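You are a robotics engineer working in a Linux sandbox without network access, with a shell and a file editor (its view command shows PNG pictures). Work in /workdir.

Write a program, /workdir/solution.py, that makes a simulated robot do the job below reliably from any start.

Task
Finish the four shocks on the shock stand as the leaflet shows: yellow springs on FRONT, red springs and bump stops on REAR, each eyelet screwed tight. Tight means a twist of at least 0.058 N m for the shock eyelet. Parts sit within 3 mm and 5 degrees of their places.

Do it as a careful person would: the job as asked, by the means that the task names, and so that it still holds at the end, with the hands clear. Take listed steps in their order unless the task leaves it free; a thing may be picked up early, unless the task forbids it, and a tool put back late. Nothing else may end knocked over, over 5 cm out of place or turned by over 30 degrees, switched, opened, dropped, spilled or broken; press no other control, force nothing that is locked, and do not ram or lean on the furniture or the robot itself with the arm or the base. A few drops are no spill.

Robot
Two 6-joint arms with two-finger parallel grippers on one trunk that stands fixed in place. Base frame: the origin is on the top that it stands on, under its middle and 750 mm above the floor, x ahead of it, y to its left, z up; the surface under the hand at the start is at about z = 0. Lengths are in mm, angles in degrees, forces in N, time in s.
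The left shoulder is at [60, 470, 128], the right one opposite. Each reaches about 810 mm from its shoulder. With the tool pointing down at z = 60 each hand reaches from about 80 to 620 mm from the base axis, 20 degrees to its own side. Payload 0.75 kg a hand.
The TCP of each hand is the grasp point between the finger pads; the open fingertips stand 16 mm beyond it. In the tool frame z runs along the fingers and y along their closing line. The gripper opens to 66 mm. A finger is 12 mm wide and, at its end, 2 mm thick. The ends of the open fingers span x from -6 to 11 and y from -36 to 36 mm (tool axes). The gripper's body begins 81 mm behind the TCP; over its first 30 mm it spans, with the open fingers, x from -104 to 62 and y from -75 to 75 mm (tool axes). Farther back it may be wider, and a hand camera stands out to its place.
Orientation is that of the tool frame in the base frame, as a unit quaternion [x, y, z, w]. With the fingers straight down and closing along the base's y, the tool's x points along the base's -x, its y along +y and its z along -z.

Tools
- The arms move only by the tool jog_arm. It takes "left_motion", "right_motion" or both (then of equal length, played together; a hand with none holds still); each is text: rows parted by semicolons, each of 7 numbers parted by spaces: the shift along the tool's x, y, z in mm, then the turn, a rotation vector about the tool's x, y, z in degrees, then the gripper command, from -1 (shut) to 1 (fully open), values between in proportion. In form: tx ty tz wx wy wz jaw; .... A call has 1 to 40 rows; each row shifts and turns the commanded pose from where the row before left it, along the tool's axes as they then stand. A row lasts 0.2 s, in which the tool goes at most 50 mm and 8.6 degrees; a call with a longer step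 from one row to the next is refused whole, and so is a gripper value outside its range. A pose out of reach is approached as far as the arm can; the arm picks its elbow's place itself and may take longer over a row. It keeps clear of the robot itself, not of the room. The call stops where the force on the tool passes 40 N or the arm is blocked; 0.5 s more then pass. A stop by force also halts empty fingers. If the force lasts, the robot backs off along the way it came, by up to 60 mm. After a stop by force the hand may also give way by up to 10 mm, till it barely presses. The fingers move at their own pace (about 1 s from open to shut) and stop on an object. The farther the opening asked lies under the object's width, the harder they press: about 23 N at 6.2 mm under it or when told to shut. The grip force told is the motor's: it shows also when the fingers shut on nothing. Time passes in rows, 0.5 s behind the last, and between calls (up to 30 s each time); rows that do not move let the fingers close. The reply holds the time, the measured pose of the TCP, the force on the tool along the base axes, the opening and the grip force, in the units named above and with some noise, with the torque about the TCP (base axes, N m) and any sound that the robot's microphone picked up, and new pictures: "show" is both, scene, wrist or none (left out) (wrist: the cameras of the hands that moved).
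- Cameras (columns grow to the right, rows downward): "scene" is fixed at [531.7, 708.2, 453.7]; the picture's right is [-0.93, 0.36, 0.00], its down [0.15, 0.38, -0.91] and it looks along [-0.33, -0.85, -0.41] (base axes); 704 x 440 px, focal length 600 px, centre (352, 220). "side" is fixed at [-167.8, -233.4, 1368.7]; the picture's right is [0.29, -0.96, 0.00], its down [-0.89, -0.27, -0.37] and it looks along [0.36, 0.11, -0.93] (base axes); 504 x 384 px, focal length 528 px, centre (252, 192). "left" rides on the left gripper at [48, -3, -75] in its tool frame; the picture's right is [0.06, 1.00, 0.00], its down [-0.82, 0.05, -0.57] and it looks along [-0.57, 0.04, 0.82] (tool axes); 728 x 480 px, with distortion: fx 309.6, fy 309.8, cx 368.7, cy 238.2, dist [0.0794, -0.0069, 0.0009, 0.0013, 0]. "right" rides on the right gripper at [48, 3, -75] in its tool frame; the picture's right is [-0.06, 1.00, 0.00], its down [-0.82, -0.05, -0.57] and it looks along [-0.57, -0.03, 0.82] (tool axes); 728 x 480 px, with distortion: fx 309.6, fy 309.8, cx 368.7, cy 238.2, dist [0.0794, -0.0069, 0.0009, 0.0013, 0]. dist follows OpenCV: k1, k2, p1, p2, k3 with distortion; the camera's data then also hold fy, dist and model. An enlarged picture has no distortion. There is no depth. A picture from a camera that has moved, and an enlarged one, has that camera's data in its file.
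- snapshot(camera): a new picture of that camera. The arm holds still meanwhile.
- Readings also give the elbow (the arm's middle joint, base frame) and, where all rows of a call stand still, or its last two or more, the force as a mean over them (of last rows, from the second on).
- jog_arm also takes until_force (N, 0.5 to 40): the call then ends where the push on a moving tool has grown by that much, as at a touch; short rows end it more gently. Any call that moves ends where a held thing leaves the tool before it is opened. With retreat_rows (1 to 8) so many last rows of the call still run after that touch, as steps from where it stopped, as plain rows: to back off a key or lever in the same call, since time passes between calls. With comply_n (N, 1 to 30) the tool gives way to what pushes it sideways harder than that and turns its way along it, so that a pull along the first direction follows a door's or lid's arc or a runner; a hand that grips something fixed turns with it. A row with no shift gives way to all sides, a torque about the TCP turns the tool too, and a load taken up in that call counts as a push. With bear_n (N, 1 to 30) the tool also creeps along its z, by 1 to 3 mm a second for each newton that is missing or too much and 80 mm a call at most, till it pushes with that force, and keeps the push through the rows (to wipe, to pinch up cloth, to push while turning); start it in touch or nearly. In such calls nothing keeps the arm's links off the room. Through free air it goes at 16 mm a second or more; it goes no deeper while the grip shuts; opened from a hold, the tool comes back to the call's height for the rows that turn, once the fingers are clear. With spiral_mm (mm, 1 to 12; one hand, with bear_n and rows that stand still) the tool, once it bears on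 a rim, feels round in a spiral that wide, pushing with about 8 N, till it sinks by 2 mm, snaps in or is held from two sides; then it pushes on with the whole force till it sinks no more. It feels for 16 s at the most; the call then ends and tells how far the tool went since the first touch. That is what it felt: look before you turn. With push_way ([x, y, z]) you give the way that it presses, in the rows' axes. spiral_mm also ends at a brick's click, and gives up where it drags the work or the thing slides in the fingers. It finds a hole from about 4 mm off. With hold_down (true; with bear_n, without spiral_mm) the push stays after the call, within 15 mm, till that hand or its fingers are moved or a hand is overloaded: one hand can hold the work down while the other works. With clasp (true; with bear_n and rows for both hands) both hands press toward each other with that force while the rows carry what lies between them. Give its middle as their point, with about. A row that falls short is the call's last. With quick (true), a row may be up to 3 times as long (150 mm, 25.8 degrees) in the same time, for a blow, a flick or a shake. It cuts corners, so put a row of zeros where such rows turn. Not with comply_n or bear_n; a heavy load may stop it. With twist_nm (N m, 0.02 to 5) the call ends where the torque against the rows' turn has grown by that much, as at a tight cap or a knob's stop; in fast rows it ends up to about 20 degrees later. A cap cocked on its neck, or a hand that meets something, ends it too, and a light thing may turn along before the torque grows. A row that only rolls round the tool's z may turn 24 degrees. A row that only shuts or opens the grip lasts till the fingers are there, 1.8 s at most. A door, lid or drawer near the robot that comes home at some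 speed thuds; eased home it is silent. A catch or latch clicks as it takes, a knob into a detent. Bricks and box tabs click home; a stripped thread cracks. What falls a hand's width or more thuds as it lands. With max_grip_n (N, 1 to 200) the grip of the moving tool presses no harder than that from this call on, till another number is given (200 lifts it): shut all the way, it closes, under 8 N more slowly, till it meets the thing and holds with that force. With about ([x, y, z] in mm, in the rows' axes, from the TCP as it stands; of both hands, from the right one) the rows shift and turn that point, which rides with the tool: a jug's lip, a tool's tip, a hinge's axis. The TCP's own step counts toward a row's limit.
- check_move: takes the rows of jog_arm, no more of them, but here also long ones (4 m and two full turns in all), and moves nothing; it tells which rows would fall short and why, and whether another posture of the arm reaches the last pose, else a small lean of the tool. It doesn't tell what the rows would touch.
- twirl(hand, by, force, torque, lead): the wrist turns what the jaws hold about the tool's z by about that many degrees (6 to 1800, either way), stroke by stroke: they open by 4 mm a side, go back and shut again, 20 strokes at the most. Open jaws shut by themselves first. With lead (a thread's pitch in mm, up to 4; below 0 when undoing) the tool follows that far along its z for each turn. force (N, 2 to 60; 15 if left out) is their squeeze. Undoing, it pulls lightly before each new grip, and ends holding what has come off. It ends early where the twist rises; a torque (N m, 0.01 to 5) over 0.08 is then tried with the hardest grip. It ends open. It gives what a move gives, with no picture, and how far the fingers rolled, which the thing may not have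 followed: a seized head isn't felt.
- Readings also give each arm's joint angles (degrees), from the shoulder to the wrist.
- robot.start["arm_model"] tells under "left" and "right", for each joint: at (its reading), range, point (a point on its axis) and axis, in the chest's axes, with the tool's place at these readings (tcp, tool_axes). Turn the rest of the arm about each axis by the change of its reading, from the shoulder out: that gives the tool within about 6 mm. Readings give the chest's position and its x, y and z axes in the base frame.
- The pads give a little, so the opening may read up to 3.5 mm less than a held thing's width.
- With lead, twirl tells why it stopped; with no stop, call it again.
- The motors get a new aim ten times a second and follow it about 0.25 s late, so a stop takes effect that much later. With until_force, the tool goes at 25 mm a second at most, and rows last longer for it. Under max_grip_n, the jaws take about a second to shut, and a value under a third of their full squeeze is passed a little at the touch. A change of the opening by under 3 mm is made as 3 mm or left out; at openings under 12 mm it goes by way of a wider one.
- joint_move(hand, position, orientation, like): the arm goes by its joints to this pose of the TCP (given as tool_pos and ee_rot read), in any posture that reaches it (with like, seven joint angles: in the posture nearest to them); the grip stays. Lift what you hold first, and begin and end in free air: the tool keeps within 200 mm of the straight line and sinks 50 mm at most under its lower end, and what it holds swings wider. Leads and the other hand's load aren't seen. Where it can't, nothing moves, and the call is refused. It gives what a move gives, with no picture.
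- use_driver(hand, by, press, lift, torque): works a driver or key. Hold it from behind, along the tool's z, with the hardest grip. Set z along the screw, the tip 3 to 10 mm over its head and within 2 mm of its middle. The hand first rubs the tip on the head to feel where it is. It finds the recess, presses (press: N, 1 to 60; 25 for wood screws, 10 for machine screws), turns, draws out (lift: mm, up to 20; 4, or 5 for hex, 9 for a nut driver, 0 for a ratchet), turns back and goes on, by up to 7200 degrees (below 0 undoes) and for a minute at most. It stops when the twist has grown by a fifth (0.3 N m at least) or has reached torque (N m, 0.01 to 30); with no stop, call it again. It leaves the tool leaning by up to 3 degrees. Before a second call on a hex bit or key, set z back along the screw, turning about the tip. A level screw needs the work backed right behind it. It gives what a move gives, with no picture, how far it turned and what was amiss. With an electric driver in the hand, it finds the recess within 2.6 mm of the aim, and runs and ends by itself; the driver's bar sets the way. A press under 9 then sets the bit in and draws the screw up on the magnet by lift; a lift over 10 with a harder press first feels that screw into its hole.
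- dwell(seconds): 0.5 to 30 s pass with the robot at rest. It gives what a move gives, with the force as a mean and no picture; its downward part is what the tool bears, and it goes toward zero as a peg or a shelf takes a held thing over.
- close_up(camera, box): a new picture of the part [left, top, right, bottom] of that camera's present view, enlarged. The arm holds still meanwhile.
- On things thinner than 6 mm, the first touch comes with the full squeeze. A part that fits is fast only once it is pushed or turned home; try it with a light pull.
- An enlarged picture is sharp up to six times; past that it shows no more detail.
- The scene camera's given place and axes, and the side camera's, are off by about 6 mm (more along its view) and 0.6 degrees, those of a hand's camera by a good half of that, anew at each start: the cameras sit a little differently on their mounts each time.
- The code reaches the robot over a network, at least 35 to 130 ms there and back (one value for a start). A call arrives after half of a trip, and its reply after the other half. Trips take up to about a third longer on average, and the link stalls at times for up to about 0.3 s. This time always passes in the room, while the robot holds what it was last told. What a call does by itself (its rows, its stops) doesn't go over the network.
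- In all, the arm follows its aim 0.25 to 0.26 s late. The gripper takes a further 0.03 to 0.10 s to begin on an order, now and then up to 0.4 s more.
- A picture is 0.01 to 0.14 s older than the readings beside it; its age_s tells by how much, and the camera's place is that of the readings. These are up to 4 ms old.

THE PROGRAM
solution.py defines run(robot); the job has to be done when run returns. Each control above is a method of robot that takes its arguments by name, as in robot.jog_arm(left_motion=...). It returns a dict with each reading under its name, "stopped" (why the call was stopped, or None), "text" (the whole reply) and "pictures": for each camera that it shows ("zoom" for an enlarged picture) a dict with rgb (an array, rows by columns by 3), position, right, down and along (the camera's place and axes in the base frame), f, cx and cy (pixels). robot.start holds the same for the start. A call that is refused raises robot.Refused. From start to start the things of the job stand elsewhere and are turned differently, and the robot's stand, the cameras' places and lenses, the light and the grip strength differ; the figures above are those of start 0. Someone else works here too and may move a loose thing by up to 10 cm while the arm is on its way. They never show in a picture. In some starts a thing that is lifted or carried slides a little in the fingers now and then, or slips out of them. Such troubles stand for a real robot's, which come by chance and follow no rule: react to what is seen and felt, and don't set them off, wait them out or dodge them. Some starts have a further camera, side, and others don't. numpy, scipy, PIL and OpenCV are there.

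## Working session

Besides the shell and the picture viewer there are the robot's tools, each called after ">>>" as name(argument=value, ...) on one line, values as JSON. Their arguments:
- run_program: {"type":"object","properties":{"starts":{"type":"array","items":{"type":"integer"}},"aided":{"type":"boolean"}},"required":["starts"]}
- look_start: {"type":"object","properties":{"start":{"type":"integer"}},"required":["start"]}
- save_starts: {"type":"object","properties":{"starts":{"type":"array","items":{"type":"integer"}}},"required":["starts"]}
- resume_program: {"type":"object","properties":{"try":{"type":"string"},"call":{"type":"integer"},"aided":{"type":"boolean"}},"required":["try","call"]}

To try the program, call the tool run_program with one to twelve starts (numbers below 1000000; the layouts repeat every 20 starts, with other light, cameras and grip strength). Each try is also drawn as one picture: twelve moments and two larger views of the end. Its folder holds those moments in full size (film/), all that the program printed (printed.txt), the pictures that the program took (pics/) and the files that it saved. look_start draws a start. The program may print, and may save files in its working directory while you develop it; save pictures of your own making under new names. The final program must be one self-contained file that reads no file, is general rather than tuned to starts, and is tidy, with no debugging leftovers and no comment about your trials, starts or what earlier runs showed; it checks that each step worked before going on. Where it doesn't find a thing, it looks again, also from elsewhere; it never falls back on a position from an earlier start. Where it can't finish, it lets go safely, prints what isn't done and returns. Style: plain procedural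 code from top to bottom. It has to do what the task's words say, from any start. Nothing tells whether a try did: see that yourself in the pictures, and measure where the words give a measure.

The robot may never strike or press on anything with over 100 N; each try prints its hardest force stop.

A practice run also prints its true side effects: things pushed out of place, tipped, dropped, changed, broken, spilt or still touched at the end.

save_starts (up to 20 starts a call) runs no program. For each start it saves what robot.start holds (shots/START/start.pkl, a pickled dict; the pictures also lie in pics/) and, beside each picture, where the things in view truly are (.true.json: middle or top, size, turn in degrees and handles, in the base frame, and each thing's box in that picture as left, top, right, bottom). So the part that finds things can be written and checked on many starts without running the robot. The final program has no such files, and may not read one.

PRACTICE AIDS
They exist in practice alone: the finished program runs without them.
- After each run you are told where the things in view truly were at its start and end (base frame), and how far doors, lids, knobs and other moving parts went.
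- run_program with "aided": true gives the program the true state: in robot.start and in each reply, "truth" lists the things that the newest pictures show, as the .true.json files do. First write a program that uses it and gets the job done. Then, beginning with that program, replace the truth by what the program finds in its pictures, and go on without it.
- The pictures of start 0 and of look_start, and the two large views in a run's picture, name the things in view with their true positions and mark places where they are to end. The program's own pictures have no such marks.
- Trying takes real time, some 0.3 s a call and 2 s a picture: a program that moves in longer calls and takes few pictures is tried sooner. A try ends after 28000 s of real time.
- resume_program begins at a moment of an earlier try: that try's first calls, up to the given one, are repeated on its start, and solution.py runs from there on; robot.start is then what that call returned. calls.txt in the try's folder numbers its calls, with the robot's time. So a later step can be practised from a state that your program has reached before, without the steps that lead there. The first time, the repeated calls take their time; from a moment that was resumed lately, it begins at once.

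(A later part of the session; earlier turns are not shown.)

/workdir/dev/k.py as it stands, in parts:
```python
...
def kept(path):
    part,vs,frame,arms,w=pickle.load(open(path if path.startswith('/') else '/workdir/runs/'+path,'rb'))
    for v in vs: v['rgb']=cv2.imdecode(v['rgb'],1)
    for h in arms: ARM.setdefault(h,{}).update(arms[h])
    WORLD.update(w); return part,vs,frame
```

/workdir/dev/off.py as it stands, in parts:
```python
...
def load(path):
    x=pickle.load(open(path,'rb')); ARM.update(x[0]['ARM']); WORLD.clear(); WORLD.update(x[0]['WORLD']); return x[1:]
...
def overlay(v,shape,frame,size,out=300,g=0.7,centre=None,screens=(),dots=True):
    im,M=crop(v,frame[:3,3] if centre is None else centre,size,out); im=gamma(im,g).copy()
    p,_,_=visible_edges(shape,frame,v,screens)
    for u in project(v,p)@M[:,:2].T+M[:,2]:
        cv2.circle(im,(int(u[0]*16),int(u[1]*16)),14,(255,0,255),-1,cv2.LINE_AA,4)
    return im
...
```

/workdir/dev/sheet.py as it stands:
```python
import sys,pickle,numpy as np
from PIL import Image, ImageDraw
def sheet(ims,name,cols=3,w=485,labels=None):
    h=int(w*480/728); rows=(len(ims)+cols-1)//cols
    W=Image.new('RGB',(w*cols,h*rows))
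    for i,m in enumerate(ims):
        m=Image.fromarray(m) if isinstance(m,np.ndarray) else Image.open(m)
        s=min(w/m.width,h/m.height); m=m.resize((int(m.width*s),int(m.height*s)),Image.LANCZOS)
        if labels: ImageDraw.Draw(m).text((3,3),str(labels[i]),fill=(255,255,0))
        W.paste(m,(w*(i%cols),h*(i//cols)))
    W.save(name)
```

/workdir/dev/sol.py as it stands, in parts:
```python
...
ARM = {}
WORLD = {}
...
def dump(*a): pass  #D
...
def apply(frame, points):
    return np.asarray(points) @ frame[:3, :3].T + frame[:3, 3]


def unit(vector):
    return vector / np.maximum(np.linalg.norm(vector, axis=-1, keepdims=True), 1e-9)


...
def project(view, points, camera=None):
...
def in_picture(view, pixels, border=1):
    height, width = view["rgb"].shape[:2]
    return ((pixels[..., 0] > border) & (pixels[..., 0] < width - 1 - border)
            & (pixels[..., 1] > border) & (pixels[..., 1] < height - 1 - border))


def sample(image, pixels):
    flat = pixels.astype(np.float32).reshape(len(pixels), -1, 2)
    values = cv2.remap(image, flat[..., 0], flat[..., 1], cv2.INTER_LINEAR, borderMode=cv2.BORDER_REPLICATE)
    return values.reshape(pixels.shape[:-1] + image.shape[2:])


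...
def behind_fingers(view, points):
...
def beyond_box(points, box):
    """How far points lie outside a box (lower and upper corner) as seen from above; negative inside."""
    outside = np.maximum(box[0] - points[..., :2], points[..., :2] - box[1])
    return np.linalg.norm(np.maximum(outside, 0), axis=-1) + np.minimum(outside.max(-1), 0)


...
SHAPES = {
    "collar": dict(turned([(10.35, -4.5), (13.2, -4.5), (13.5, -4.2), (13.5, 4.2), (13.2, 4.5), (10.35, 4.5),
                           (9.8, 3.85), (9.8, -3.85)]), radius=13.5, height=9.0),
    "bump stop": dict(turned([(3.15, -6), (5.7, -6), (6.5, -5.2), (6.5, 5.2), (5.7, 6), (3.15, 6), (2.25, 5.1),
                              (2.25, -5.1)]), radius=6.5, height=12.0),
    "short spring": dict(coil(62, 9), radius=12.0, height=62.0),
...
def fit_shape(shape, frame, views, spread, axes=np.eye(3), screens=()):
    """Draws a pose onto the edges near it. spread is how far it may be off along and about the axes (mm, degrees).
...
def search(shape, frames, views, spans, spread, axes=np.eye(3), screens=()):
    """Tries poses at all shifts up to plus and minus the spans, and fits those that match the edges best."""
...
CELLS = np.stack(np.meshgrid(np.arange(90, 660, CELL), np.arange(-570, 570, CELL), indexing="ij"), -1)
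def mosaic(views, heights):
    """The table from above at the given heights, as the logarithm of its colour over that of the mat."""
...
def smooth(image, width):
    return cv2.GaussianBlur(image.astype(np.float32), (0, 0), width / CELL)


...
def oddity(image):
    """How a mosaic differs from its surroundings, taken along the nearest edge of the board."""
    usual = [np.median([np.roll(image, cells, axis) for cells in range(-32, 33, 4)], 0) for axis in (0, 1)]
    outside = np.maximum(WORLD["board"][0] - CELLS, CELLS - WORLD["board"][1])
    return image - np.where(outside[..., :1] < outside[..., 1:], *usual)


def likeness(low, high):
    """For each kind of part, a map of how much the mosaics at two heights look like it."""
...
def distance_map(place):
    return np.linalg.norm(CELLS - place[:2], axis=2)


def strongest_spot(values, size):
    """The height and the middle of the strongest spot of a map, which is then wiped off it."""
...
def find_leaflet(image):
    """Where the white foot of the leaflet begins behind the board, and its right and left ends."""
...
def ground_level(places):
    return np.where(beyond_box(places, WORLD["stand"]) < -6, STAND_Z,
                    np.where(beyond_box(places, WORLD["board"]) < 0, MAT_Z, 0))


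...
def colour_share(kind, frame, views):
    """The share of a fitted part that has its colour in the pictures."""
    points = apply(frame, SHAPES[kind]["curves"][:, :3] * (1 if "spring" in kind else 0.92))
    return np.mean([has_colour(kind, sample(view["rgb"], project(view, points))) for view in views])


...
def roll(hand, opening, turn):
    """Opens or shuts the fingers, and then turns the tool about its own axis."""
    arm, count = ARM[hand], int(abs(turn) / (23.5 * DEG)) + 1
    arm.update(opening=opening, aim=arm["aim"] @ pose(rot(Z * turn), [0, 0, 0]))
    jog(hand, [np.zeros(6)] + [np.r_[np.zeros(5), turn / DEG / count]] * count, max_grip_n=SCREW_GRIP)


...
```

View /workdir/runs/043_start532/film.png

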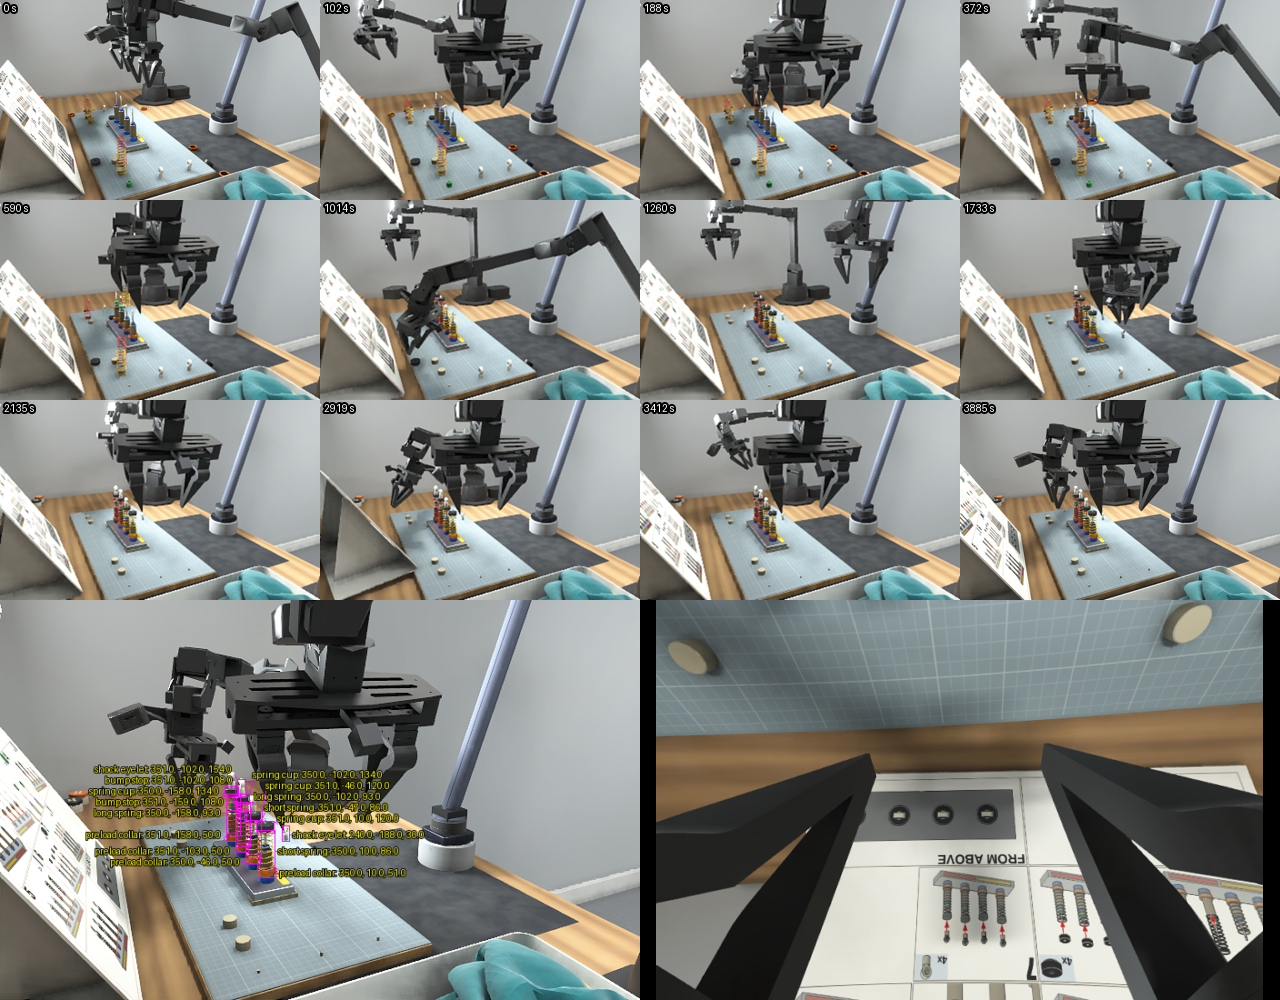

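```bash
cd /workdir && grep -nE 'examine eyelet|set down|SURVEY|checkpoint|TROUBLE|SLIP' runs/043_start532/log.txt | sed -E 's/ +/ /g; s/\[ /[/g' | awk -F: '$1<526' | tail -42 | cut -c1-160; ls runs/043_start532/kept | grep examine | sed -n '15,34p' | tr '\n' ' '; ls runs/043_start532/*.pkl | tr '\n' ' ' | sed 's#runs/043_start532/##g'; cat dev/k.py; sed -n 25,100p src/p5_survey.py
```

```text
138: 254 849 == checkpoint shortspring28
165: 293 948 == checkpoint shortspring84
188: 326 1028 !! SLIP short spring 22.60
189: 326 1028 TROUBLE practice slip
192: 334 1036 == checkpoint longspring-84
212: 364 1133 !! SLIP long spring 3.40
213: 364 1133 TROUBLE practice slip
216: 372 1144 == checkpoint longspring-28
244: 414 1222 == checkpoint cup-84
260: 437 1281 !! SLIP cup 3.40
261: 437 1281 TROUBLE practice slip
264: 445 1292 == checkpoint cup-28
286: 481 1390 == checkpoint cup28
308: 520 1542 == checkpoint cup84
327: 548 1648 == checkpoint eyelet-84
328: 556 1667 examine eyelet [256.93 -362.63 30.20] [256.40 -362.98 21.29] 97.61 1.95 0.51
337: 565 1698 set down [240.00 -180.00 16.00] 120.00 4.00 -55.63 2.89
342: 580 1747 examine eyelet [239.73 -181.81 32.62] [240.16 -183.07 30.17] 0.33 0.87 0.23
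343: 580 1747 SURVEY
344: 622 1854 examine eyelet [349.36 -346.19 30.20] [350.08 -346.16 30.06] 0.16 1.65 0.43
360: 641 1897 !! SLIP eyelet 9.50
361: 641 1897 TROUBLE practice slip
364: 649 1910 == checkpoint screw-84
392: 699 2032 == checkpoint eyelet-28
393: 705 2046 examine eyelet [222.98 -135.54 30.20] [206.80 -150.37 20.40] 79.22 0.80 0.21
394: 711 2064 examine eyelet [536.86 -235.45 14.20] [515.28 -233.64 6.76] 90.69 0.00 0.17
395: 719 2082 examine eyelet [429.06 146.49 30.20] [446.20 146.94 25.68] 92.62 0.71 0.18
396: 725 2099 examine eyelet [429.93 88.50 30.20] [438.00 73.06 25.90] 78.53 0.74 0.19
397: 725 2099 SURVEY
398: 771 2200 examine eyelet [551.42 143.42 14.20] [531.05 155.36 11.99] 1.71 0.66 0.17
399: 779 2217 examine eyelet [221.47 -62.07 30.20] [207.76 -45.31 21.05] 73.88 0.49 0.13
400: 787 2234 examine eyelet [553.17 165.70 14.20] [543.23 161.13 7.90] 78.28 0.41 0.11
401: 795 2249 examine eyelet [426.34 -231.02 30.20] [436.27 -237.48 23.87] 85.83 0.50 0.13
402: 801 2276 examine eyelet [357.02 -15.69 48.20] [345.60 -33.86 40.05] 63.77 0.00 0.17
403: 809 2295 examine eyelet [270.04 206.09 30.20] [270.03 206.04 29.96] 0.18 1.87 0.49
413: 819 2328 set down [240.00 0.00 16.00] 210.00 0.00 -10.22 2.00
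419: 835 2361 examine eyelet [242.22 -0.51 30.72] [242.26 -0.57 30.03] 0.26 1.47 0.38
438: 862 2414 == checkpoint screw-28
467: 913 2533 == checkpoint eyelet28
468: 921 2546 examine eyelet [349.70 206.10 30.20] [349.97 206.05 29.95] 0.25 1.83 0.48
492: 951 2603 == checkpoint screw28
525:1013 2727 == checkpoint eyelet84
0495_examine.pkl 0526_examine.pkl 0556_examine.pkl 0580_examine.pkl 0622_examine.pkl 0705_examine.pkl 0711_examine.pkl 0719_examine.pkl 0725_examine.pkl 0771_examine.pkl 0779_examine.pkl 0787_examine.pkl 0795_examine.pkl 0801_examine.pkl 0809_examine.pkl 0835_examine.pkl 0921_examine.pkl 1021_examine.pkl 1029_examine.pkl 1035_examine.pkl bumpstop-28.pkl bumpstop-84.pkl collar-28.pkl collar-84.pkl collar28.pkl collar84.pkl cup-28.pkl cup-84.pkl cup28.pkl cup84.pkl eyelet-28.pkl eyelet-84.pkl eyelet28.pkl eyelet84.pkl longspring-28.pkl longspring-84.pkl screw-28.pkl screw-84.pkl screw28.pkl shortspring28.pkl shortspring84.pkl views1.pkl views10.pkl views11.pkl views12.pkl views2.pkl views3.pkl views4.pkl views5.pkl views6.pkl views7.pkl views8.pkl views9.pkl from off import *
def kept(path):
    part,vs,frame,arms,w=pickle.load(open(path if path.startswith('/') else '/workdir/runs/'+path,'rb'))
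    for v in vs: v['rgb']=cv2.imdecode(v['rgb'],1)
    for h in arms: ARM.setdefault(h,{}).update(arms[h])
    WORLD.update(w); return part,vs,frame
        reference = project(view, mat)[in_picture(view, project(view, mat)) & ~behind_fingers(view, mat)]
        if len(reference):
            image = image - np.median(sample(image, reference), 0)
            layers.append(np.where(seen[..., None], sample(image, pixels), np.nan))
    layers = np.sort(layers, 0)
    count = np.isfinite(layers[..., :1]).sum(0, keepdims=True)
    middle = np.take_along_axis(layers, (count - 1) // 2, 0) + np.take_along_axis(layers, count // 2, 0)
    return np.nan_to_num(middle[0] / 2, nan=-1.0).astype(np.float32)


def smooth(image, width):
    return cv2.GaussianBlur(image.astype(np.float32), (0, 0), width / CELL)


def largest_blob(mask, least_size):
    labels = cv2.connectedComponents(cv2.morphologyEx(np.uint8(mask), cv2.MORPH_OPEN, np.ones(least_size)))[1]
    return labels == 1 + np.bincount(labels.ravel(), minlength=2)[1:].argmax()


def find_board(views):
    """The corners of the board, a little outside its light blue mat."""
    image = mosaic(views, MAT_Z)
    blue = (np.abs(image[..., 0] - image[..., 2]) < 0.14) & (image.mean(2) > -0.5)
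    mat = largest_blob(blue, (5, 5))
    if mat.sum() * CELL ** 2 < 5e4:
        raise Trouble("the board is not to be seen")
    rows, columns = (np.nonzero(counts > 0.4 * counts.max())[0] for counts in (mat.sum(1), mat.sum(0)))
    return CELLS[rows[0], columns[0]] - 2.2, CELLS[rows[-1], columns[-1]] + 2.2


def oddity(image):
    """How a mosaic differs from its surroundings, taken along the nearest edge of the board."""
    usual = [np.median([np.roll(image, cells, axis) for cells in range(-32, 33, 4)], 0) for axis in (0, 1)]
    outside = np.maximum(WORLD["board"][0] - CELLS, CELLS - WORLD["board"][1])
    return image - np.where(outside[..., :1] < outside[..., 1:], *usual)


def likeness(low, high):
    """For each kind of part, a map of how much the mosaics at two heights look like it."""
    def near(values, middle, width):
        return np.exp(-0.5 * ((values - middle) / width) ** 2)

    def tint(image):
        return image[..., 0] - image[..., 1], image[..., 1] - image[..., 2]

    def warm(image, odd, hue, width, floor):
        red, yellow = tint(smooth(image, 1.5))
        strength = np.clip(np.minimum(red + yellow - floor, 2 * sum(tint(odd))), 0, 0.6)
        return strength * near(np.arctan2(yellow, red), hue * DEG, width * DEG)

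    def white(image, odd):
        red, yellow = tint(smooth(image, 1.5))
        colour = near(red, 0.11, 0.06) * near(yellow, 0.05, 0.06) * (image.mean(2) > -0.1)
        return np.clip(odd.mean(2), 0, 0.3) * colour * np.where(off_board < 20, 1, 0.3)

    def without_lines(values):
        turns = np.arange(24) * np.pi / 24
        steps = np.round(20 * np.c_[np.cos(turns), np.sin(turns)]).astype(int)
        lines = [np.minimum(np.roll(values, step, (0, 1)), np.roll(values, -step, (0, 1))) for step in steps]
        return np.maximum(values - 1.3 * np.max(lines, 0), 0)

    odd_low, odd_high, off_board = oddity(low), oddity(high), beyond_box(CELLS, WORLD["board"])
    red, yellow = tint(smooth(low, 1.5))
    dark = np.clip(np.abs(odd_low).max(2) * 1.5, 0, 0.5) * near(red, 0.08, 0.06) * near(yellow, 0.02, 0.08)
    return {"bump stop": smooth(np.clip(-red, 0, 0.4), 4) * 3,
            "long spring": smooth(warm(low, odd_low, 10, 14, 0.3) + warm(high, odd_high, 10, 14, 0.2), 6) * 2,
            "short spring": smooth(warm(low, odd_low, 70, 6, 0.3) + warm(high, odd_high, 70, 6, 0.2), 6) * 2,
            "collar": without_lines(smooth(warm(low, odd_low, 52, 12, np.where(off_board < -5, 0.1, 0.45)), 9) * 5),
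            "eyelet": without_lines(smooth(np.maximum(white(low, odd_low), white(high, odd_high)), 4) * 6),
            "cup": without_lines(smooth(dark * np.clip(-4 * low.mean(2) - 0.8, 0, 1), 7) * 3)}


def distance_map(place):
    return np.linalg.norm(CELLS - place[:2], axis=2)
```

```bash
cd /workdir && cat dev/off.py; cat > dev/t63.py <<'E'
from k import *
part,vs,frame=kept('043_start532/kept/0580_examine.pkl')
ims=[cv2.resize(v['rgb'],(546,360)) for v in vs]
print(fit_shape(SHAPES['eyelet'],frame,vs,[1,1,1,2,2,5])[1:], colour_share('eyelet',frame,vs))
rows=[np.hstack(ims)]
tiles=[]
for n in (2,4):
    st,views=pickle.load(open('/workdir/runs/043_start532/views%d.pkl'%n,'rb')); ARM.update(st['ARM']); WORLD.update(st['WORLD'])
    low,high=(mosaic(views,ground_level(CELLS)+h) for h in (6,24)); M=likeness(low,high)['eyelet']
    d=distance_map(np.array([240,-183.]))<14
    print(n,M[d].max(),M.max(),CELLS[np.unravel_index(M.argmax(),M.shape)], WORLD['leaflet'])
    for im in (low,high):
        s=smooth(im,1.5); i=np.unravel_index((s.mean(2)*d).argmax(),d.shape); print(CELLS[i], s[i], s[i][0]-s[i][1], s[i][1]-s[i][2], oddity(im)[i])
    if n==2:
        tiles=[np.uint8(np.clip(np.exp(im)*110,0,255))[:, 60:606] for im in (low,high)]
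rows.append(np.hstack(tiles))
cv2.imwrite('/workdir/v/a.png',np.vstack(rows)[...,::-1])
E
python3 dev/t63.py
```

```text
import sys,pickle,glob,json,time; sys.path.insert(0,'/workdir/dev')
from sol import *
import sol
from sheet import sheet
from PIL import Image
np.set_printoptions(precision=2, suppress=True, linewidth=170, sign=' ', floatmode='fixed')
def load(path):
    x=pickle.load(open(path,'rb')); ARM.update(x[0]['ARM']); WORLD.clear(); WORLD.update(x[0]['WORLD']); return x[1:]
def gamma(rgb,g=0.6): return (255*(rgb/255.)**g).astype(np.uint8)
RUNS={n:glob.glob('/workdir/runs/02[34]_start%d'%n)[0] for n in range(20,40)}
def close(n): return pickle.load(open(RUNS[n]+'/close.pkl','rb'))
def crop(v,P,size,out=440):
    u,w=project(v,np.asarray(P,float)); half=0.5*size*v['f']/np.linalg.norm(P-v['camera'][:3,3]); s=out/(2*half)
    M=np.array([[s,0,-s*(u-half)],[0,s,-s*(w-half)]]); return cv2.warpAffine(v['rgb'],M,(out,out),flags=cv2.INTER_CUBIC),M
def tiles(ims,name,cols,labels=None):
    h,w=ims[0].shape[:2]; rows=(len(ims)+cols-1)//cols; W=np.zeros((h*rows,w*cols,3),np.uint8)
    for i,m in enumerate(ims):
        m=m.copy()
        if labels: cv2.putText(m,str(labels[i]),(3,13),cv2.FONT_HERSHEY_SIMPLEX,0.42,(255,255,0),1,cv2.LINE_AA)
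        W[h*(i//cols):h*(i//cols+1),w*(i%cols):w*(i%cols+1)]=m
    Image.fromarray(W).save('/workdir/v/'+name+'.png')
def overlay(v,shape,frame,size,out=300,g=0.7,centre=None,screens=(),dots=True):
    im,M=crop(v,frame[:3,3] if centre is None else centre,size,out); im=gamma(im,g).copy()
    p,_,_=visible_edges(shape,frame,v,screens)
    for u in project(v,p)@M[:,:2].T+M[:,2]:
        cv2.circle(im,(int(u[0]*16),int(u[1]*16)),14,(255,0,255),-1,cv2.LINE_AA,4)
    return im
def levels_at(P):
    d=beyond_box(np.asarray(P),WORLD['board']); return [l for l,ok in ((0,d>-8),(16,d<8)) if ok]
def tilt(f): return np.arccos(np.clip(f[2,2],-1,1))/DEG
(np.float64(3.6801252507045774), np.float64(0.21539317949650993)) 1.0
2 0.25183377 1.3271197 [357.00 -70.50] (np.float64(520.5), np.float64(-237.0), np.float64(178.5))
[ 226.50 -186.00] [ 0.20  0.19  0.18] 0.012134314 0.006268427 [ 0.02  0.08  0.09]
[ 243.00 -181.50] [ 0.34  0.27  0.25] 0.07507402 0.014497519 [ 0.19  0.16  0.16]
4 0.0924539 1.1493415 [360.00 -70.50] (np.float64(520.5), np.float64(-237.0), np.float64(177.0))
[ 243.00 -183.00] [ 0.22  0.14  0.12] 0.079914 0.025678433 [ 0.06  0.01  0.01]
[ 243.00 -181.50] [ 0.27  0.19  0.17] 0.08491449 0.019324511 [ 0.10  0.05  0.05]
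```

View /workdir/v/a.png

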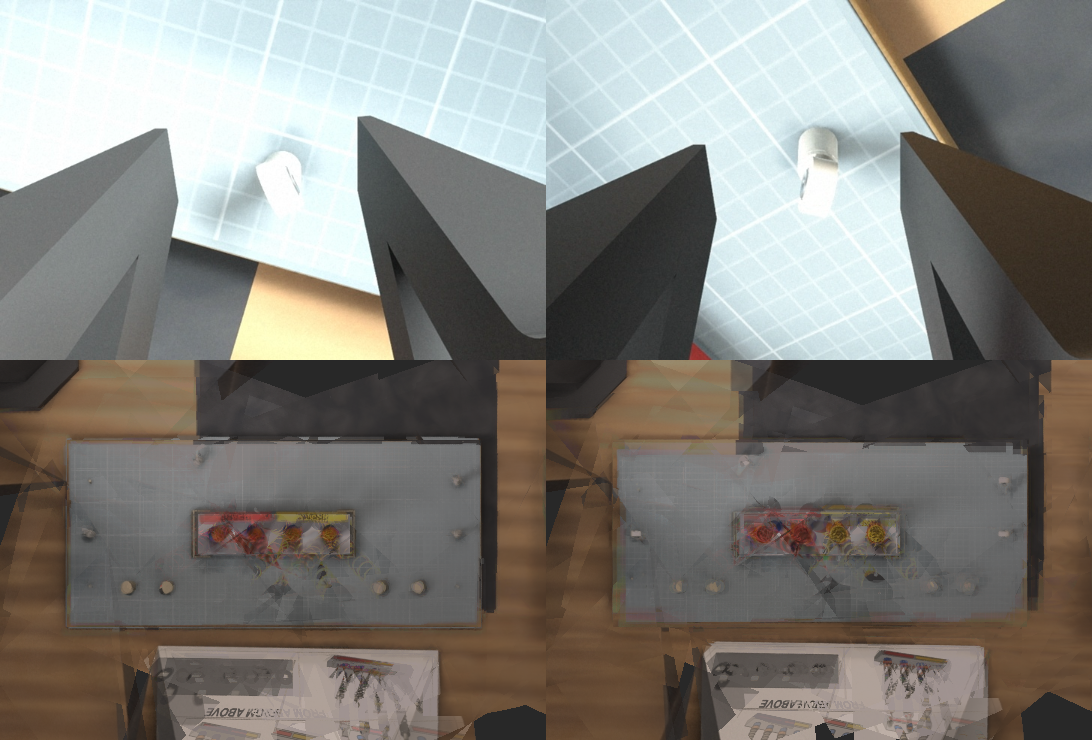

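```bash
cd /workdir; sed -n 112,270p src/p4_shapes.py
```

```text
# ---------------------------------------------------------------- fitting a shape to the edges in pictures

def edge_field(view):
    """Thin ridges along the picture's edges, as vectors of twice their direction and a length of up to one."""
    if "edges" not in view:
        image = cv2.GaussianBlur(np.log(view["rgb"].astype(np.float32) + 20), (0, 0), 1.0)
        across, down = (cv2.Sobel(image, -1, *order, scale=0.125) for order in ((1, 0), (0, 1)))
        field = np.dstack([(across ** 2 - down ** 2).mean(2), 2 * (across * down).mean(2)])
        strength = np.linalg.norm(field, axis=2) + 1e-9
        ridges = cv2.morphologyEx(np.sqrt(strength), cv2.MORPH_TOPHAT, np.ones((7, 7))) ** 2
        floor = 0.005 ** 2 + 12 * cv2.blur(np.minimum(ridges, 4 * np.median(ridges)), (25, 25))
        view["edges"] = field * (ridges / strength / (cv2.dilate(ridges, np.ones((3, 3))) + floor))[..., None]
    return view["edges"]


def visible_edges(shape, frame, view, screens=()):
    """Points on a shape's edges that a view shows, the directions across them, and the lengths they stand for."""
    curves, eye = shape["curves"], view["camera"][:3, 3]
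    points, tangents, thickness = apply(frame, curves[:, :3]), curves[:, 3:6] @ frame[:3, :3].T, curves[:, 6:7]
    across = np.cross(tangents, eye - points)
    lean = np.clip(thickness / (np.linalg.norm(across, axis=1, keepdims=True) + 1e-6), -1, 1)
    points = points + thickness * (np.sqrt(1 - lean ** 2) * unit(across) + lean * np.cross(unit(across), tangents))
    toward = unit(eye - points)
    across = np.cross(tangents, toward)
    seen = in_picture(view, project(view, points), 4) & ~behind_fingers(view, points) & (np.abs(lean[:, 0]) < 1)
    for other, place in [(shape, frame), *screens]:
        for local, section, corner in other["solids"]:
            local = local @ inverse(place)
            start, way = apply(local, points[seen]), toward[seen] @ local[:3, :3].T
            steps = np.r_[0.4, 0.8, 1.4, np.arange(2.2, 12, 1.2), np.arange(12, 90, 3)]
            x, y, z = (start[:, i:i + 1] + way[:, i:i + 1] * steps for i in range(3))
            columns = np.clip((np.hypot(x, y) - corner[0]) * 20, 0, section.shape[1] - 1).astype(int)
            rows = np.clip((z - corner[1]) * 20, 0, len(section) - 1).astype(int)
            seen[seen] = ~section[rows, columns].any(1)
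    return points[seen], unit(across[seen]), (curves[:, 7] * np.linalg.norm(across, axis=1))[seen]


def edge_match(view, field, points, across, moves):
    """How well the field agrees with each edge point for each move, given as multiples of some directions."""
    amounts, directions = moves
    pixels = project(view, points)
    normals = unit(project(view, points + across) - pixels)
    slopes = np.stack([project(view, points + direction) - pixels for direction in directions], 1)
    values = sample(field, pixels[:, None].astype(np.float32) + amounts.astype(np.float32) @ slopes.astype(np.float32))
    return (values[..., 0] * (normals[:, :1] ** 2 - normals[:, 1:] ** 2)
            + values[..., 1] * 2 * normals[:, :1] * normals[:, 1:])


def fit_shape(shape, frame, views, spread, axes=np.eye(3), screens=()):
    """Draws a pose onto the edges near it. spread is how far it may be off along and about the axes (mm, degrees).

    Returns the pose, the length of edge that it explains less that which is missing, and the share that is there.
    """
    start, own = frame, np.kron(np.eye(2), frame[:3, :3].T @ axes)
    prior = own * (np.repeat([1, DEG], 3) * spread) ** -2 @ own.T
    for width in np.geomspace(1.2, 0.16, 12):
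        normal, pull, found, total = prior.copy(), np.zeros(6), 0.0, 1e-6
        offsets = np.linspace(-2.5, 2.5, 2 * int(width * 20) + 11) * width
        for view in views:
            points, across, lengths = visible_edges(shape, frame, view, screens)
            if len(points) == 0:
                continue
            match = edge_match(view, edge_field(view), points, across, (offsets[:, None], [across]))
            match = np.maximum(match, 0) ** 2 * np.exp(-0.5 * (offsets / width) ** 2)
            weight = lengths * match.max(1)
            miss = match @ offsets / (match.sum(1) + 1e-6)
            slope = np.c_[across @ frame[:3, :3], np.cross(points - frame[:3, 3], across) @ frame[:3, :3]]
            normal += slope.T * weight @ slope / (2 * width + 0.7) ** 2
            pull += slope.T * weight @ miss / (2 * width + 0.7) ** 2
            found, total = found + weight.sum(), total + lengths.sum()
        drift = inverse(start) @ frame
        change = np.linalg.solve(normal, 1.4 * pull - prior @ np.r_[drift[:3, 3], rotvec(drift[:3, :3])])
        frame = frame @ pose(rot(change[3:]), change[:3])
    return frame, found - 0.2 * total, found / total


def search(shape, frames, views, spans, spread, axes=np.eye(3), screens=()):
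    """Tries poses at all shifts up to plus and minus the spans, and fits those that match the edges best."""
    counts = [int(np.linalg.norm(span) / 1.2) for span in spans]
    moves = 1.2 * np.stack(np.meshgrid(*[np.arange(-count, count + 1) for count in counts]), -1).reshape(-1, len(spans))
    directions, guesses = unit(np.array(spans)), []
    fields = [cv2.GaussianBlur(edge_field(view), (0, 0),
                               0.7 * view["f"] / np.linalg.norm(view["camera"][:3, 3] - frames[0][:3, 3]))
              for view in views]
    for frame in frames:
        scores = np.zeros(len(moves))
        for view, field in zip(views, fields):
            points, across, lengths = visible_edges(shape, frame, view, screens)
            if len(points):
                scores += lengths @ edge_match(view, field, points, across, (moves, directions)) / lengths.sum() ** 0.6
        guesses.append((scores.max(), shift(moves[scores.argmax()] @ directions) @ frame))
    guesses.sort(key=lambda guess: -guess[0])
    return max((fit_shape(shape, frame, views, spread, axes, screens) for _, frame in guesses[:6]),
               key=lambda fit: fit[1])


def attitudes(kind):
    """The ways in which a part may stand, lean or lie."""
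    def tipped(tilts, count, spins):
        return [rot(Z * turn) @ rot(X * tilt * DEG) @ rot(Z * spin * DEG) for tilt in tilts for spin in spins
                for turn in np.linspace(0, 2 * np.pi, int(count * np.sin(tilt * DEG)) + 1, endpoint=False)]
    if kind == "eyelet":
        return tipped([0], 1, range(0, 180, 15)) + tipped([97], 24, [0]) + tipped([80], 24, [90])
    return tipped(range(0, 181 if kind == "cup" else 91, 15), 24, [0])


def lowest_point(shape, rotation):
    return ((shape["curves"][:, :3] @ rotation[2]) - np.abs(shape["curves"][:, 6]) * (not shape["solids"])).min()


def has_colour(kind, rgb):
    """Where pixels have a colour that a kind of part can have."""
    red, green, blue = np.moveaxis(np.log(rgb + 12.0), -1, 0)
    warm, yellow = red - green, green - blue
    grey = (np.abs(warm) < 0.25) & (np.abs(yellow) < 0.25)
    return {"collar": warm + yellow > 0, "bump stop": warm < -0.25, "short spring": (yellow > 0.45) & (warm < 0.4),
            "long spring": (warm > 0.45) & (yellow < 0.4), "cup": grey, "eyelet": grey}[kind]


def spring_poses(kind, views, place, levels):
    """Poses, of any attitude and near a place, in which a spring lies within the patches of its colour."""
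    wire, fields, fits = SHAPES[kind]["curves"][::2, :3], [], []
    for view in views:
        scale = view["f"] / np.linalg.norm(view["camera"][:3, 3] - place)
        disc = cv2.getStructuringElement(cv2.MORPH_ELLIPSE, (int(4 * scale) * 2 + 1,) * 2)
        patches = cv2.morphologyEx(np.uint8(has_colour(kind, view["rgb"])), cv2.MORPH_CLOSE, disc)
        fields.append(np.minimum(cv2.distanceTransform(1 - patches, cv2.DIST_L2, 3) / scale, 99).T)

    def moved(start, change):
        return pose(start @ rot([*change[3:] / 30, 0]), place + change[:3])

    def misfit(change, start):
        points = apply(moved(start, change), wire)
        return np.concatenate([0.01 * change] + [map_coordinates(field, project(view, points).T, float, 1, "nearest")
                                                 for view, field in zip(views, fields)])

    for tilt, turn in [(0, 0), *product([45], range(0, 360, 60)), *product([90], range(0, 180, 30))]:
        start = rot(Z * turn * DEG) @ rot(X * tilt * DEG)
        fit = least_squares(misfit, np.zeros(5), bounds=(-45, 45), loss="soft_l1", max_nfev=40, args=(start,))
        frame = moved(start, fit.x)
        gap = min(frame[2, 3] + lowest_point(SHAPES[kind], frame[:3, :3]) - levels, key=abs)
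        fits.append((fit.cost, lifted(frame, -gap) if abs(gap) < 3.5 else frame))
    fits.sort(key=first)
    return [frame @ pose(rot(Z * spin * DEG), [0, 0, 0]) for _, frame in fits[:3] for spin in range(0, 360, 30)]


def find_pose(kind, views, place, levels, reach):
    """The best fit of a part near a place. Solid parts are taken to rest on one of the levels."""
    shape = SHAPES[kind]
    if "spring" in kind:
        frames = spring_poses(kind, views, place, levels)
        return search(shape, frames, views, [X * reach / 5, Y * reach / 5], [3, 3, 1, 5, 5, 20])
    frames = [pose(rotation, [*place[:2], level - lowest_point(shape, rotation)])
              for rotation in attitudes(kind) for level in levels]
    return search(shape, frames, views, [X * reach, Y * reach], [5, 5, 5, 30, 30, 30])
```

```bash
cd /workdir && sed -n 1,72p src/p4_shapes.py | grep -n -i -A7 'eyelet' | head -50; cat > dev/t64.py <<'E'
from k import *
import re
recs=[]
for f in sorted(glob.glob('/workdir/runs/0[34]*/kept/*_examine.pkl')):
    run=f.split('/')[-3]
    if int(run[:3])<34: continue
    part,vs,frame=pickle.load(open(f,'rb'))[:3]
    if part['kind']!='eyelet': continue
    n=int(f.split('/')[-1][:4])
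    L=open('/workdir/runs/%s/log.txt'%run).read().split('\n')
    idx=[i for i,l in enumerate(L) if l[:4].strip()==str(n) and 'examine eyelet' in l]
    if not idx: continue
    i=idx[0]; share=float(L[i].split()[-1]); true=False
    for l in L[i+1:i+12]:
        if 'examine' in l or 'SURVEY' in l: break
        if ' shut ' in l: true=float(l.split()[-1])>3; break
    recs.append((f,true,share))
pickle.dump(recs,open('/workdir/v/eyelet_recs.pkl','wb'))
T=np.array([r[2] for r in recs if r[1]]); F=np.array([r[2] for r in recs if not r[1]])
print(len(T),np.sort(T)[:14],np.median(T)); print(len(F),np.sort(F)[::-1][:20])
print([(r[0][14:],r[2]) for r in recs if not r[1] and r[2]>0.26])
E
python3 dev/t64.py
```

```text
60:    "eyelet": dict(joined(turned([(3.1, -14.2), (5.5, -14.2), (5.5, -0.75), (3, 2.5), (0, 2.5), (0, -12)]),
61-                          placed(turned([(1.5, -3.5), (4.35, -3.5), (7.5, -3.5), (7.5, 3.5), (4.35, 3.5), (1.5, 3.5)]),
62-                                 pose(rot(X * np.pi / 2), Z * 6.7))), radius=7.5, height=28.4),
63-    "FRONT": dict(shock_shape(52, 99.3), body=52.0, tip=99.3, spring="short spring"),
64-    "REAR": dict(shock_shape(62, 113.3), body=62.0, tip=113.3, spring="long spring")}
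65-
66-
67-def seat_level(kind, shock):
--
72:                      "eyelet": spring_top + 8.7}[kind]
236 [ 0.32  0.34  0.36  0.36  0.36  0.36  0.36  0.36  0.37  0.37  0.37  0.37  0.37  0.38] 0.46
92 [ 0.63  0.62  0.62  0.60  0.58  0.58  0.31  0.30  0.29  0.29  0.28  0.28  0.28  0.27  0.27  0.27  0.26  0.25  0.25  0.25]
[('034_start56/kept/1248_examine.pkl', 0.29), ('034_start56/kept/1260_examine.pkl', 0.28), ('036_start51/kept/0786_examine.pkl', 0.62), ('036_start51/kept/0798_examine.pkl', 0.63), ('036_start51/kept/0811_examine.pkl', 0.62), ('036_start51/kept/0825_examine.pkl', 0.58), ('040_start79/kept/0691_examine.pkl', 0.58), ('042_start93/kept/0591_examine.pkl', 0.6), ('043_start532/kept/1035_examine.pkl', 0.29), ('043_start532/kept/1111_examine.pkl', 0.27), ('043_start532/kept/1251_examine.pkl', 0.28), ('043_start532/kept/1265_examine.pkl', 0.28), ('043_start532/kept/1344_examine.pkl', 0.31), ('043_start532/kept/1375_examine.pkl', 0.3), ('043_start532/kept/1453_examine.pkl', 0.27), ('043_start532/kept/1667_examine.pkl', 0.27)]
```

```bash
cd /workdir && cat > dev/t65.py <<'E'
from k import *
recs=pickle.load(open('/workdir/v/eyelet_recs.pkl','rb'))
def cue(frame,views,verbose=False):
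    shape=SHAPES['eyelet']; out=[]
    for view in views:
        scale=view['f']/np.linalg.norm(view['camera'][:3,3]-frame[:3,3])
        hull=cv2.convexHull(np.float32(project(view,apply(frame,shape['curves'][:,:3]))))
        mask=cv2.fillConvexPoly(np.zeros(view['rgb'].shape[:2],np.uint8),np.int32(hull),1)
        depth=(cv2.distanceTransform(mask,cv2.DIST_L2,3)-cv2.distanceTransform(1-mask,cv2.DIST_L2,3))/scale
        im=np.log(cv2.GaussianBlur(view['rgb'].astype(np.float32),(0,0),1.5)+12)
        warm=im[...,0]-im[...,2]; lum=im.mean(2)
        ins=depth>1; ring=(depth<-1)&(depth>-5)
        if ins.sum()<10: out.append([0]*6); continue
        w0=np.median(warm[ins]); l0=np.percentile(lum[ins],50)
        row=[w0,l0]
        for tol in (0.03,0.05):
            like=(np.abs(warm-w0)<tol)&(lum>l0-0.5)
            row+= [like[ins].mean(),like[ring].mean()]
        out.append(row)
    return np.array(out)
if __name__=='__main__':
    R=[]
    for f,true,share in recs:
        part,vs,frame=kept(f); true=true or share>0.5 or '532/kept/0580' in f
        R.append((f[14:],true,share,cue(frame,vs)))
    pickle.dump(R,open('/workdir/v/eyelet_cues.pkl','wb'))
    for j,name in ((2,'0.03'),(4,'0.05')):
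        for red in (np.mean,np.min):
            T=sorted((round(float(red(r[3][:,j]-r[3][:,j+1])),2),r[0]) for r in R if r[1]); F=sorted(((round(float(red(r[3][:,j]-r[3][:,j+1])),2),r[0]) for r in R if not r[1]),reverse=True)
            print(name,red.__name__,'true',[t[0] for t in T[:14]],T[len(T)//2][0],'false',[t[0] for t in F[:14]])
    print([r[3] for r in R if '532/kept/0580' in r[0]])
    W=np.array([r[3][:,:2].ravel() for r in R if r[1]]); print(np.percentile(W,[0,2,50,98,100],axis=0))
E
python3 dev/t65.py
```

```text
0.03 mean true [0.37, 0.4, 0.46, 0.51, 0.51, 0.55, 0.55, 0.55, 0.58, 0.58, 0.59, 0.6, 0.61, 0.62] 0.78 false [0.68, 0.59, 0.54, 0.53, 0.53, 0.52, 0.52, 0.52, 0.5, 0.49, 0.46, 0.45, 0.45, 0.43]
0.03 min true [0.27, 0.29, 0.31, 0.33, 0.34, 0.37, 0.38, 0.38, 0.4, 0.4, 0.42, 0.42, 0.44, 0.45] 0.73 false [0.66, 0.57, 0.47, 0.44, 0.44, 0.43, 0.42, 0.41, 0.4, 0.39, 0.39, 0.38, 0.38, 0.37]
0.05 mean true [0.42, 0.62, 0.65, 0.66, 0.69, 0.71, 0.71, 0.72, 0.72, 0.72, 0.73, 0.73, 0.74, 0.74] 0.87 false [0.67, 0.62, 0.57, 0.54, 0.52, 0.51, 0.5, 0.5, 0.47, 0.46, 0.45, 0.42, 0.42, 0.42]
0.05 min true [0.37, 0.48, 0.51, 0.53, 0.53, 0.55, 0.57, 0.58, 0.59, 0.59, 0.61, 0.62, 0.62, 0.63] 0.84 false [0.65, 0.62, 0.51, 0.46, 0.45, 0.43, 0.42, 0.39, 0.39, 0.37, 0.37, 0.37, 0.37, 0.36]
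[array([[-0.00,  5.58,  0.98,  0.04,  0.99,  0.19],
       [ 0.00,  5.57,  0.79,  0.01,  0.89,  0.04]])]
[[-0.09  5.11 -0.13  4.75]
 [-0.08  5.21 -0.11  4.79]
 [ 0.00  5.50  0.01  5.22]
 [ 0.09  5.58  0.10  5.56]
 [ 0.15  5.59  0.13  5.59]]
```

```bash
cd /workdir && cat > dev/t66.py <<'E'
from k import *
R=pickle.load(open('/workdir/v/eyelet_cues.pkl','rb'))
def c(r): 
    a=r[3]; return float(np.mean((a[:,4]-a[:,5])*(np.abs(a[:,0])<0.2)))
T=sorted([r for r in R if r[1]],key=lambda r:r[2]*c(r))[:6]; F=sorted([r for r in R if not r[1]],key=lambda r:-r[2]*c(r))[:6]
ims=[];labs=[]
for r in T+F:
    part,vs,frame=kept(r[0]); print(r[0],r[1],r[2],round(c(r),2),round(r[2]*c(r),3),r[3][:,:2].ravel())
    for v in vs: ims.append(overlay(v,SHAPES['eyelet'],frame,55,180,1.0,dots=True)); labs.append('%s %.2f %.2f'%('T' if r[1] else 'F',r[2],c(r)))
tiles(ims,'a',6,labs)
E
python3 dev/t66.py
```

```text
034_start56/kept/1332_examine.pkl True 0.38 0.42 0.159 [-0.00  5.58 -0.12  5.23]
043_start532/kept/0580_examine.pkl True 0.23 0.83 0.191 [-0.00  5.58  0.00  5.57]
034_start56/kept/1016_examine.pkl True 0.42 0.62 0.26 [-0.00  5.58 -0.12  5.44]
042_start98/kept/0900_examine.pkl True 0.37 0.71 0.262 [-0.00  5.58 -0.06  5.23]
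034_start56/kept/0915_examine.pkl True 0.4 0.66 0.264 [-0.00  5.58 -0.12  5.34]
036_start47/kept/0673_examine.pkl True 0.39 0.71 0.277 [ 0.02  5.58  0.01  5.55]
043_start532/kept/1426_examine.pkl False 0.25 0.67 0.168 [ 0.08  5.49  0.05  5.56]
034_start56/kept/1135_examine.pkl False 0.23 0.62 0.143 [-0.11  5.46 -0.06  5.55]
043_start532/kept/1035_examine.pkl False 0.29 0.46 0.135 [ 0.06  5.28  0.07  5.29]
043_start532/kept/1029_examine.pkl False 0.25 0.52 0.13 [ 0.03  5.56  0.08  5.36]
040_start110/kept/0753_examine.pkl False 0.25 0.51 0.129 [ 0.06  5.49  0.07  5.47]
043_start532/kept/1265_examine.pkl False 0.28 0.42 0.118 [ 0.07  5.48  0.07  5.52]
```

View /workdir/v/a.png

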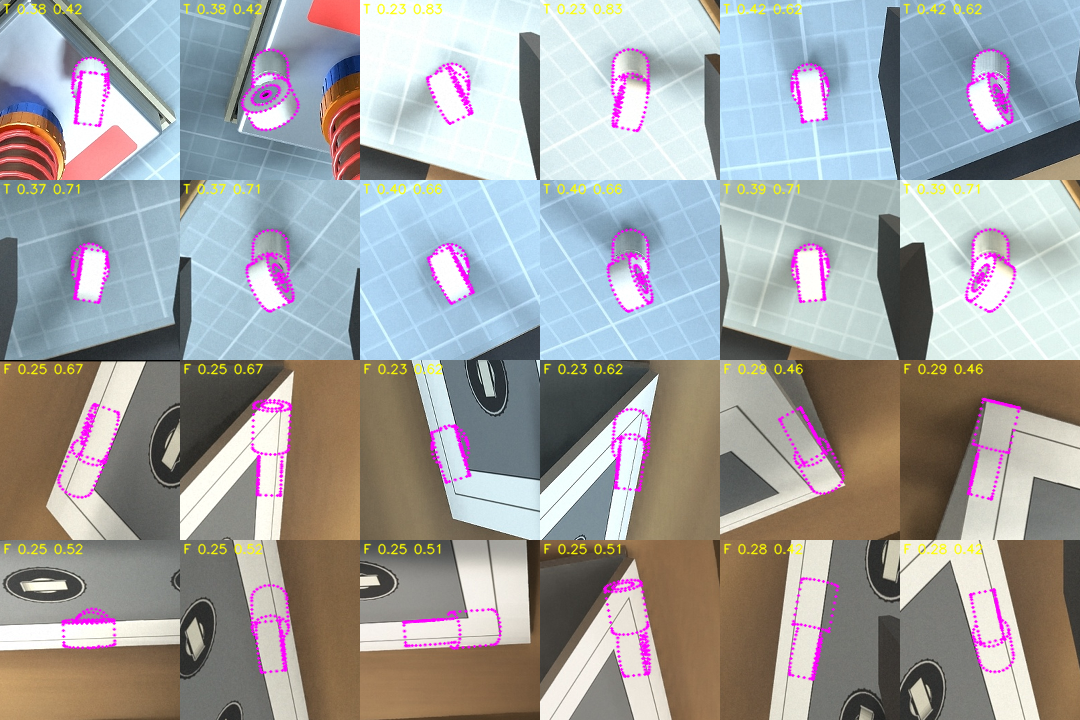

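```bash
cd /workdir && cat > dev/t67.py <<'E'
from k import *
import re,os
recs=pickle.load(open('/workdir/v/eyelet_recs.pkl','rb'))
R=pickle.load(open('/workdir/v/eyelet_cues.pkl','rb'))
true={}
for f,t,share in recs:
    if t or share>0.5: true.setdefault(f.split('/')[-3],[]).append((int(f.split('/')[-1][:4]),pickle.load(open(f,'rb'))[2][:3,3]))
cases=[]
for run in sorted(true):
    L=open('/workdir/runs/%s/log.txt'%run).read().split('\n')
    S=[int(l[:4]) for l in L if l.endswith('SURVEY')]
    ev=[int(l[:4]) for l in L if re.search('(DROP|SLIP) eyelet|TAKEN|left the tool|eyelet is no longer|unmapped',l)]
    sd=[(int(l[:4]),np.array([float(x) for x in re.search(r'\[(.*)\]',l).group(1).split()])) for l in L if 'set down [' in l]
    files=sorted(glob.glob('/workdir/runs/%s/views*.pkl'%run),key=lambda f:int(f.split('views')[-1][:-4]))
    if len(files)!=len(S): continue
    for f,n in zip(files,S):
        stop=min([e for e in ev if e>n]+[9999]); P=[]
        for m,p in true[run]:
            if n<m<stop and not any(n<k<m and np.linalg.norm(q[:2]-p[:2])<25 for k,q in sd) and all(np.linalg.norm(p-q)>12 for q in P): P.append(p)
        if run=='043_start532' and n>570 and n<1240: P.append(np.array([240.2,-183,30]))
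        if P: cases.append((f,np.array(P)))
print(len(cases),sum(len(c[1]) for c in cases), sum('views1.' not in c[0] for c in cases))
pickle.dump(cases,open('/workdir/v/eyelet_cases.pkl','wb'))
E
python3 dev/t67.py; df -h /workdir /tmp | tail -2; free -g | head -2
```

```text
98 250 59
/dev/vda        252G   27G   55G  33% /
/dev/vda        252G   27G   55G  33% /
               total        used        free      shared  buff/cache   available
Mem:               3           0           2           0           0           3
```

```bash
cd /workdir && cat > dev/t68.py <<'E'
from k import *
cv2.setNumThreads(1)
cases=pickle.load(open('/workdir/v/eyelet_cases.pkl','rb'))
part=int(sys.argv[1])
def feats(view):
    rgb=cv2.GaussianBlur(view['rgb'],(0,0),0.8)
    im=np.log(rgb.astype(np.float32)+12); odd=im-np.log(cv2.medianBlur(rgb,41).astype(np.float32)+12)
    neutral=np.exp(-0.5*((im[...,0]-im[...,2])/0.15)**2)
    a=np.clip(odd[...,0],0,0.25)*neutral
    b=np.clip(odd[...,0],0,0.15)*neutral*(rgb[...,0]>110)
    return np.dstack([a,b,a*(rgb[...,0]>110)]).astype(np.float32)
def mosaic2(views,heights):
    points = np.dstack([CELLS, np.broadcast_to(heights, CELLS.shape[:2])]).astype(np.float32)
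    layers=[]
    for view in views:
        pixels, way = project(view, points), view["camera"][:3, 3] - points
        seen = in_picture(view, pixels) & (unit(way)[..., 2] > 0.55)
        seen[seen] = ~behind_fingers(view, points[seen])
        layers.append(np.where(seen[..., None], sample(view['f3'], pixels), np.nan))
    layers = np.sort(layers, 0)
    count = np.isfinite(layers[..., :1]).sum(0, keepdims=True)
    middle = np.take_along_axis(layers, (count - 1) // 2, 0) + np.take_along_axis(layers, count // 2, 0)
    return np.nan_to_num(middle[0] / 2, nan=0).astype(np.float16)
import os; os.makedirs('/workdir/v/maps',exist_ok=True)
for i,(f,P) in enumerate(cases):
    if i%2!=part: continue
    st,views=pickle.load(open(f,'rb')); ARM.update(st['ARM']); WORLD.clear(); WORLD.update(st['WORLD'])
    if not WORLD['stand found']:
        w=pickle.load(open(os.path.dirname(f)+'/collar-84.pkl' if os.path.exists(os.path.dirname(f)+'/collar-84.pkl') else glob.glob(os.path.dirname(f)+'/collar*.pkl')[0],'rb'))[0]['WORLD']; WORLD.update(w)
    low,high=(mosaic(views,ground_level(CELLS)+h) for h in (6,24)); find_leaflet(low)
    for v in views: v['f3']=feats(v)
    new=[mosaic2(views,ground_level(CELLS)+h) for h in (6,22)]
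    pickle.dump((f,P,likeness(low,high)['eyelet'].astype(np.float16),new,{k:WORLD[k] for k in('board','stand','leaflet','shocks')}),open('/workdir/v/maps/%03d.pkl'%i,'wb'))
E
(timeout 570 python3 dev/t68.py 0 & timeout 570 python3 dev/t68.py 1; wait); ls v/maps | wc -l
```

```text
44
```

```bash
cd /workdir && sed -i "s/    if i%2!=part: continue/    if i%2!=part or os.path.exists('\/workdir\/v\/maps\/%03d.pkl'%i): continue/" dev/t68.py && cat > dev/t69.py <<'E'
from k import *
def without_lines(values):
    turns = np.arange(24) * np.pi / 24
    steps = np.round(20 * np.c_[np.cos(turns), np.sin(turns)]).astype(int)
    lines = [np.minimum(np.roll(values, step, (0, 1)), np.roll(values, -step, (0, 1))) for step in steps]
    return np.maximum(values - 1.3 * np.max(lines, 0), 0)
res={}
for g in sorted(glob.glob('/workdir/v/maps/*.pkl')):
    f,P,old,(lo,hi),w=pickle.load(open(g,'rb')); WORLD.update(w); lo,hi,old=(np.float32(a) for a in (lo,hi,old))
    off_board, off_stand = beyond_box(CELLS, WORLD["board"]), beyond_box(CELLS, WORLD["stand"])
    foot,right,left=WORLD['leaflet']
    W=(1 + (np.maximum(off_board-45, 0) / 25) ** 2) ** -0.7 * np.where(off_stand > 6, 1, 0.15)*~((CELLS[...,0]>foot-6)&(CELLS[...,1]>right-15)&(CELLS[...,1]<left+15))
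    for s in WORLD['shocks']: W[distance_map(s['foot'])<18]*=0.3
    V={'old':old}
    for j,n in enumerate('abc'):
        V[n]=without_lines(smooth(np.maximum(lo[...,j],hi[...,j]),4)*(8 if n!='b' else 12))
    V['old+c']=(old+V['c'])/2; V['geo']=np.sqrt(old*V['c'])
    for n,M in V.items():
        M=M*W; vals=[M[distance_map(p)<12].max() for p in P]; M=M.copy()
        for p in P: M[distance_map(p)<20]=0
        false=[]
        for _ in range(12):
            s,pl=strongest_spot(M,20); false.append(s)
        for p,v in zip(P,vals): res.setdefault(n,[]).append((int((np.array(false)>v).sum()),round(float(v),2),round(float(false[0]),2),f[14:].replace('_start',':').replace('/views','/')[:-4],p.round()))
for n,r in res.items():
    k=np.array([x[0] for x in r]); print(n,len(r),'rank0 %d, <=2 %d, <=5 %d'%((k==0).sum(),(k<=2).sum(),(k<=5).sum()),'median val',np.median([x[1] for x in r]),'min',np.sort([x[1] for x in r])[:4],'median false',np.median([x[2] for x in r]))
    print('   ',[x[:4] for x in sorted(r,key=lambda x:-x[0])[:6]])
E
(timeout 575 python3 dev/t68.py 0 & timeout 575 python3 dev/t68.py 1; wait); ls v/maps | wc -l
```

```text
90
```

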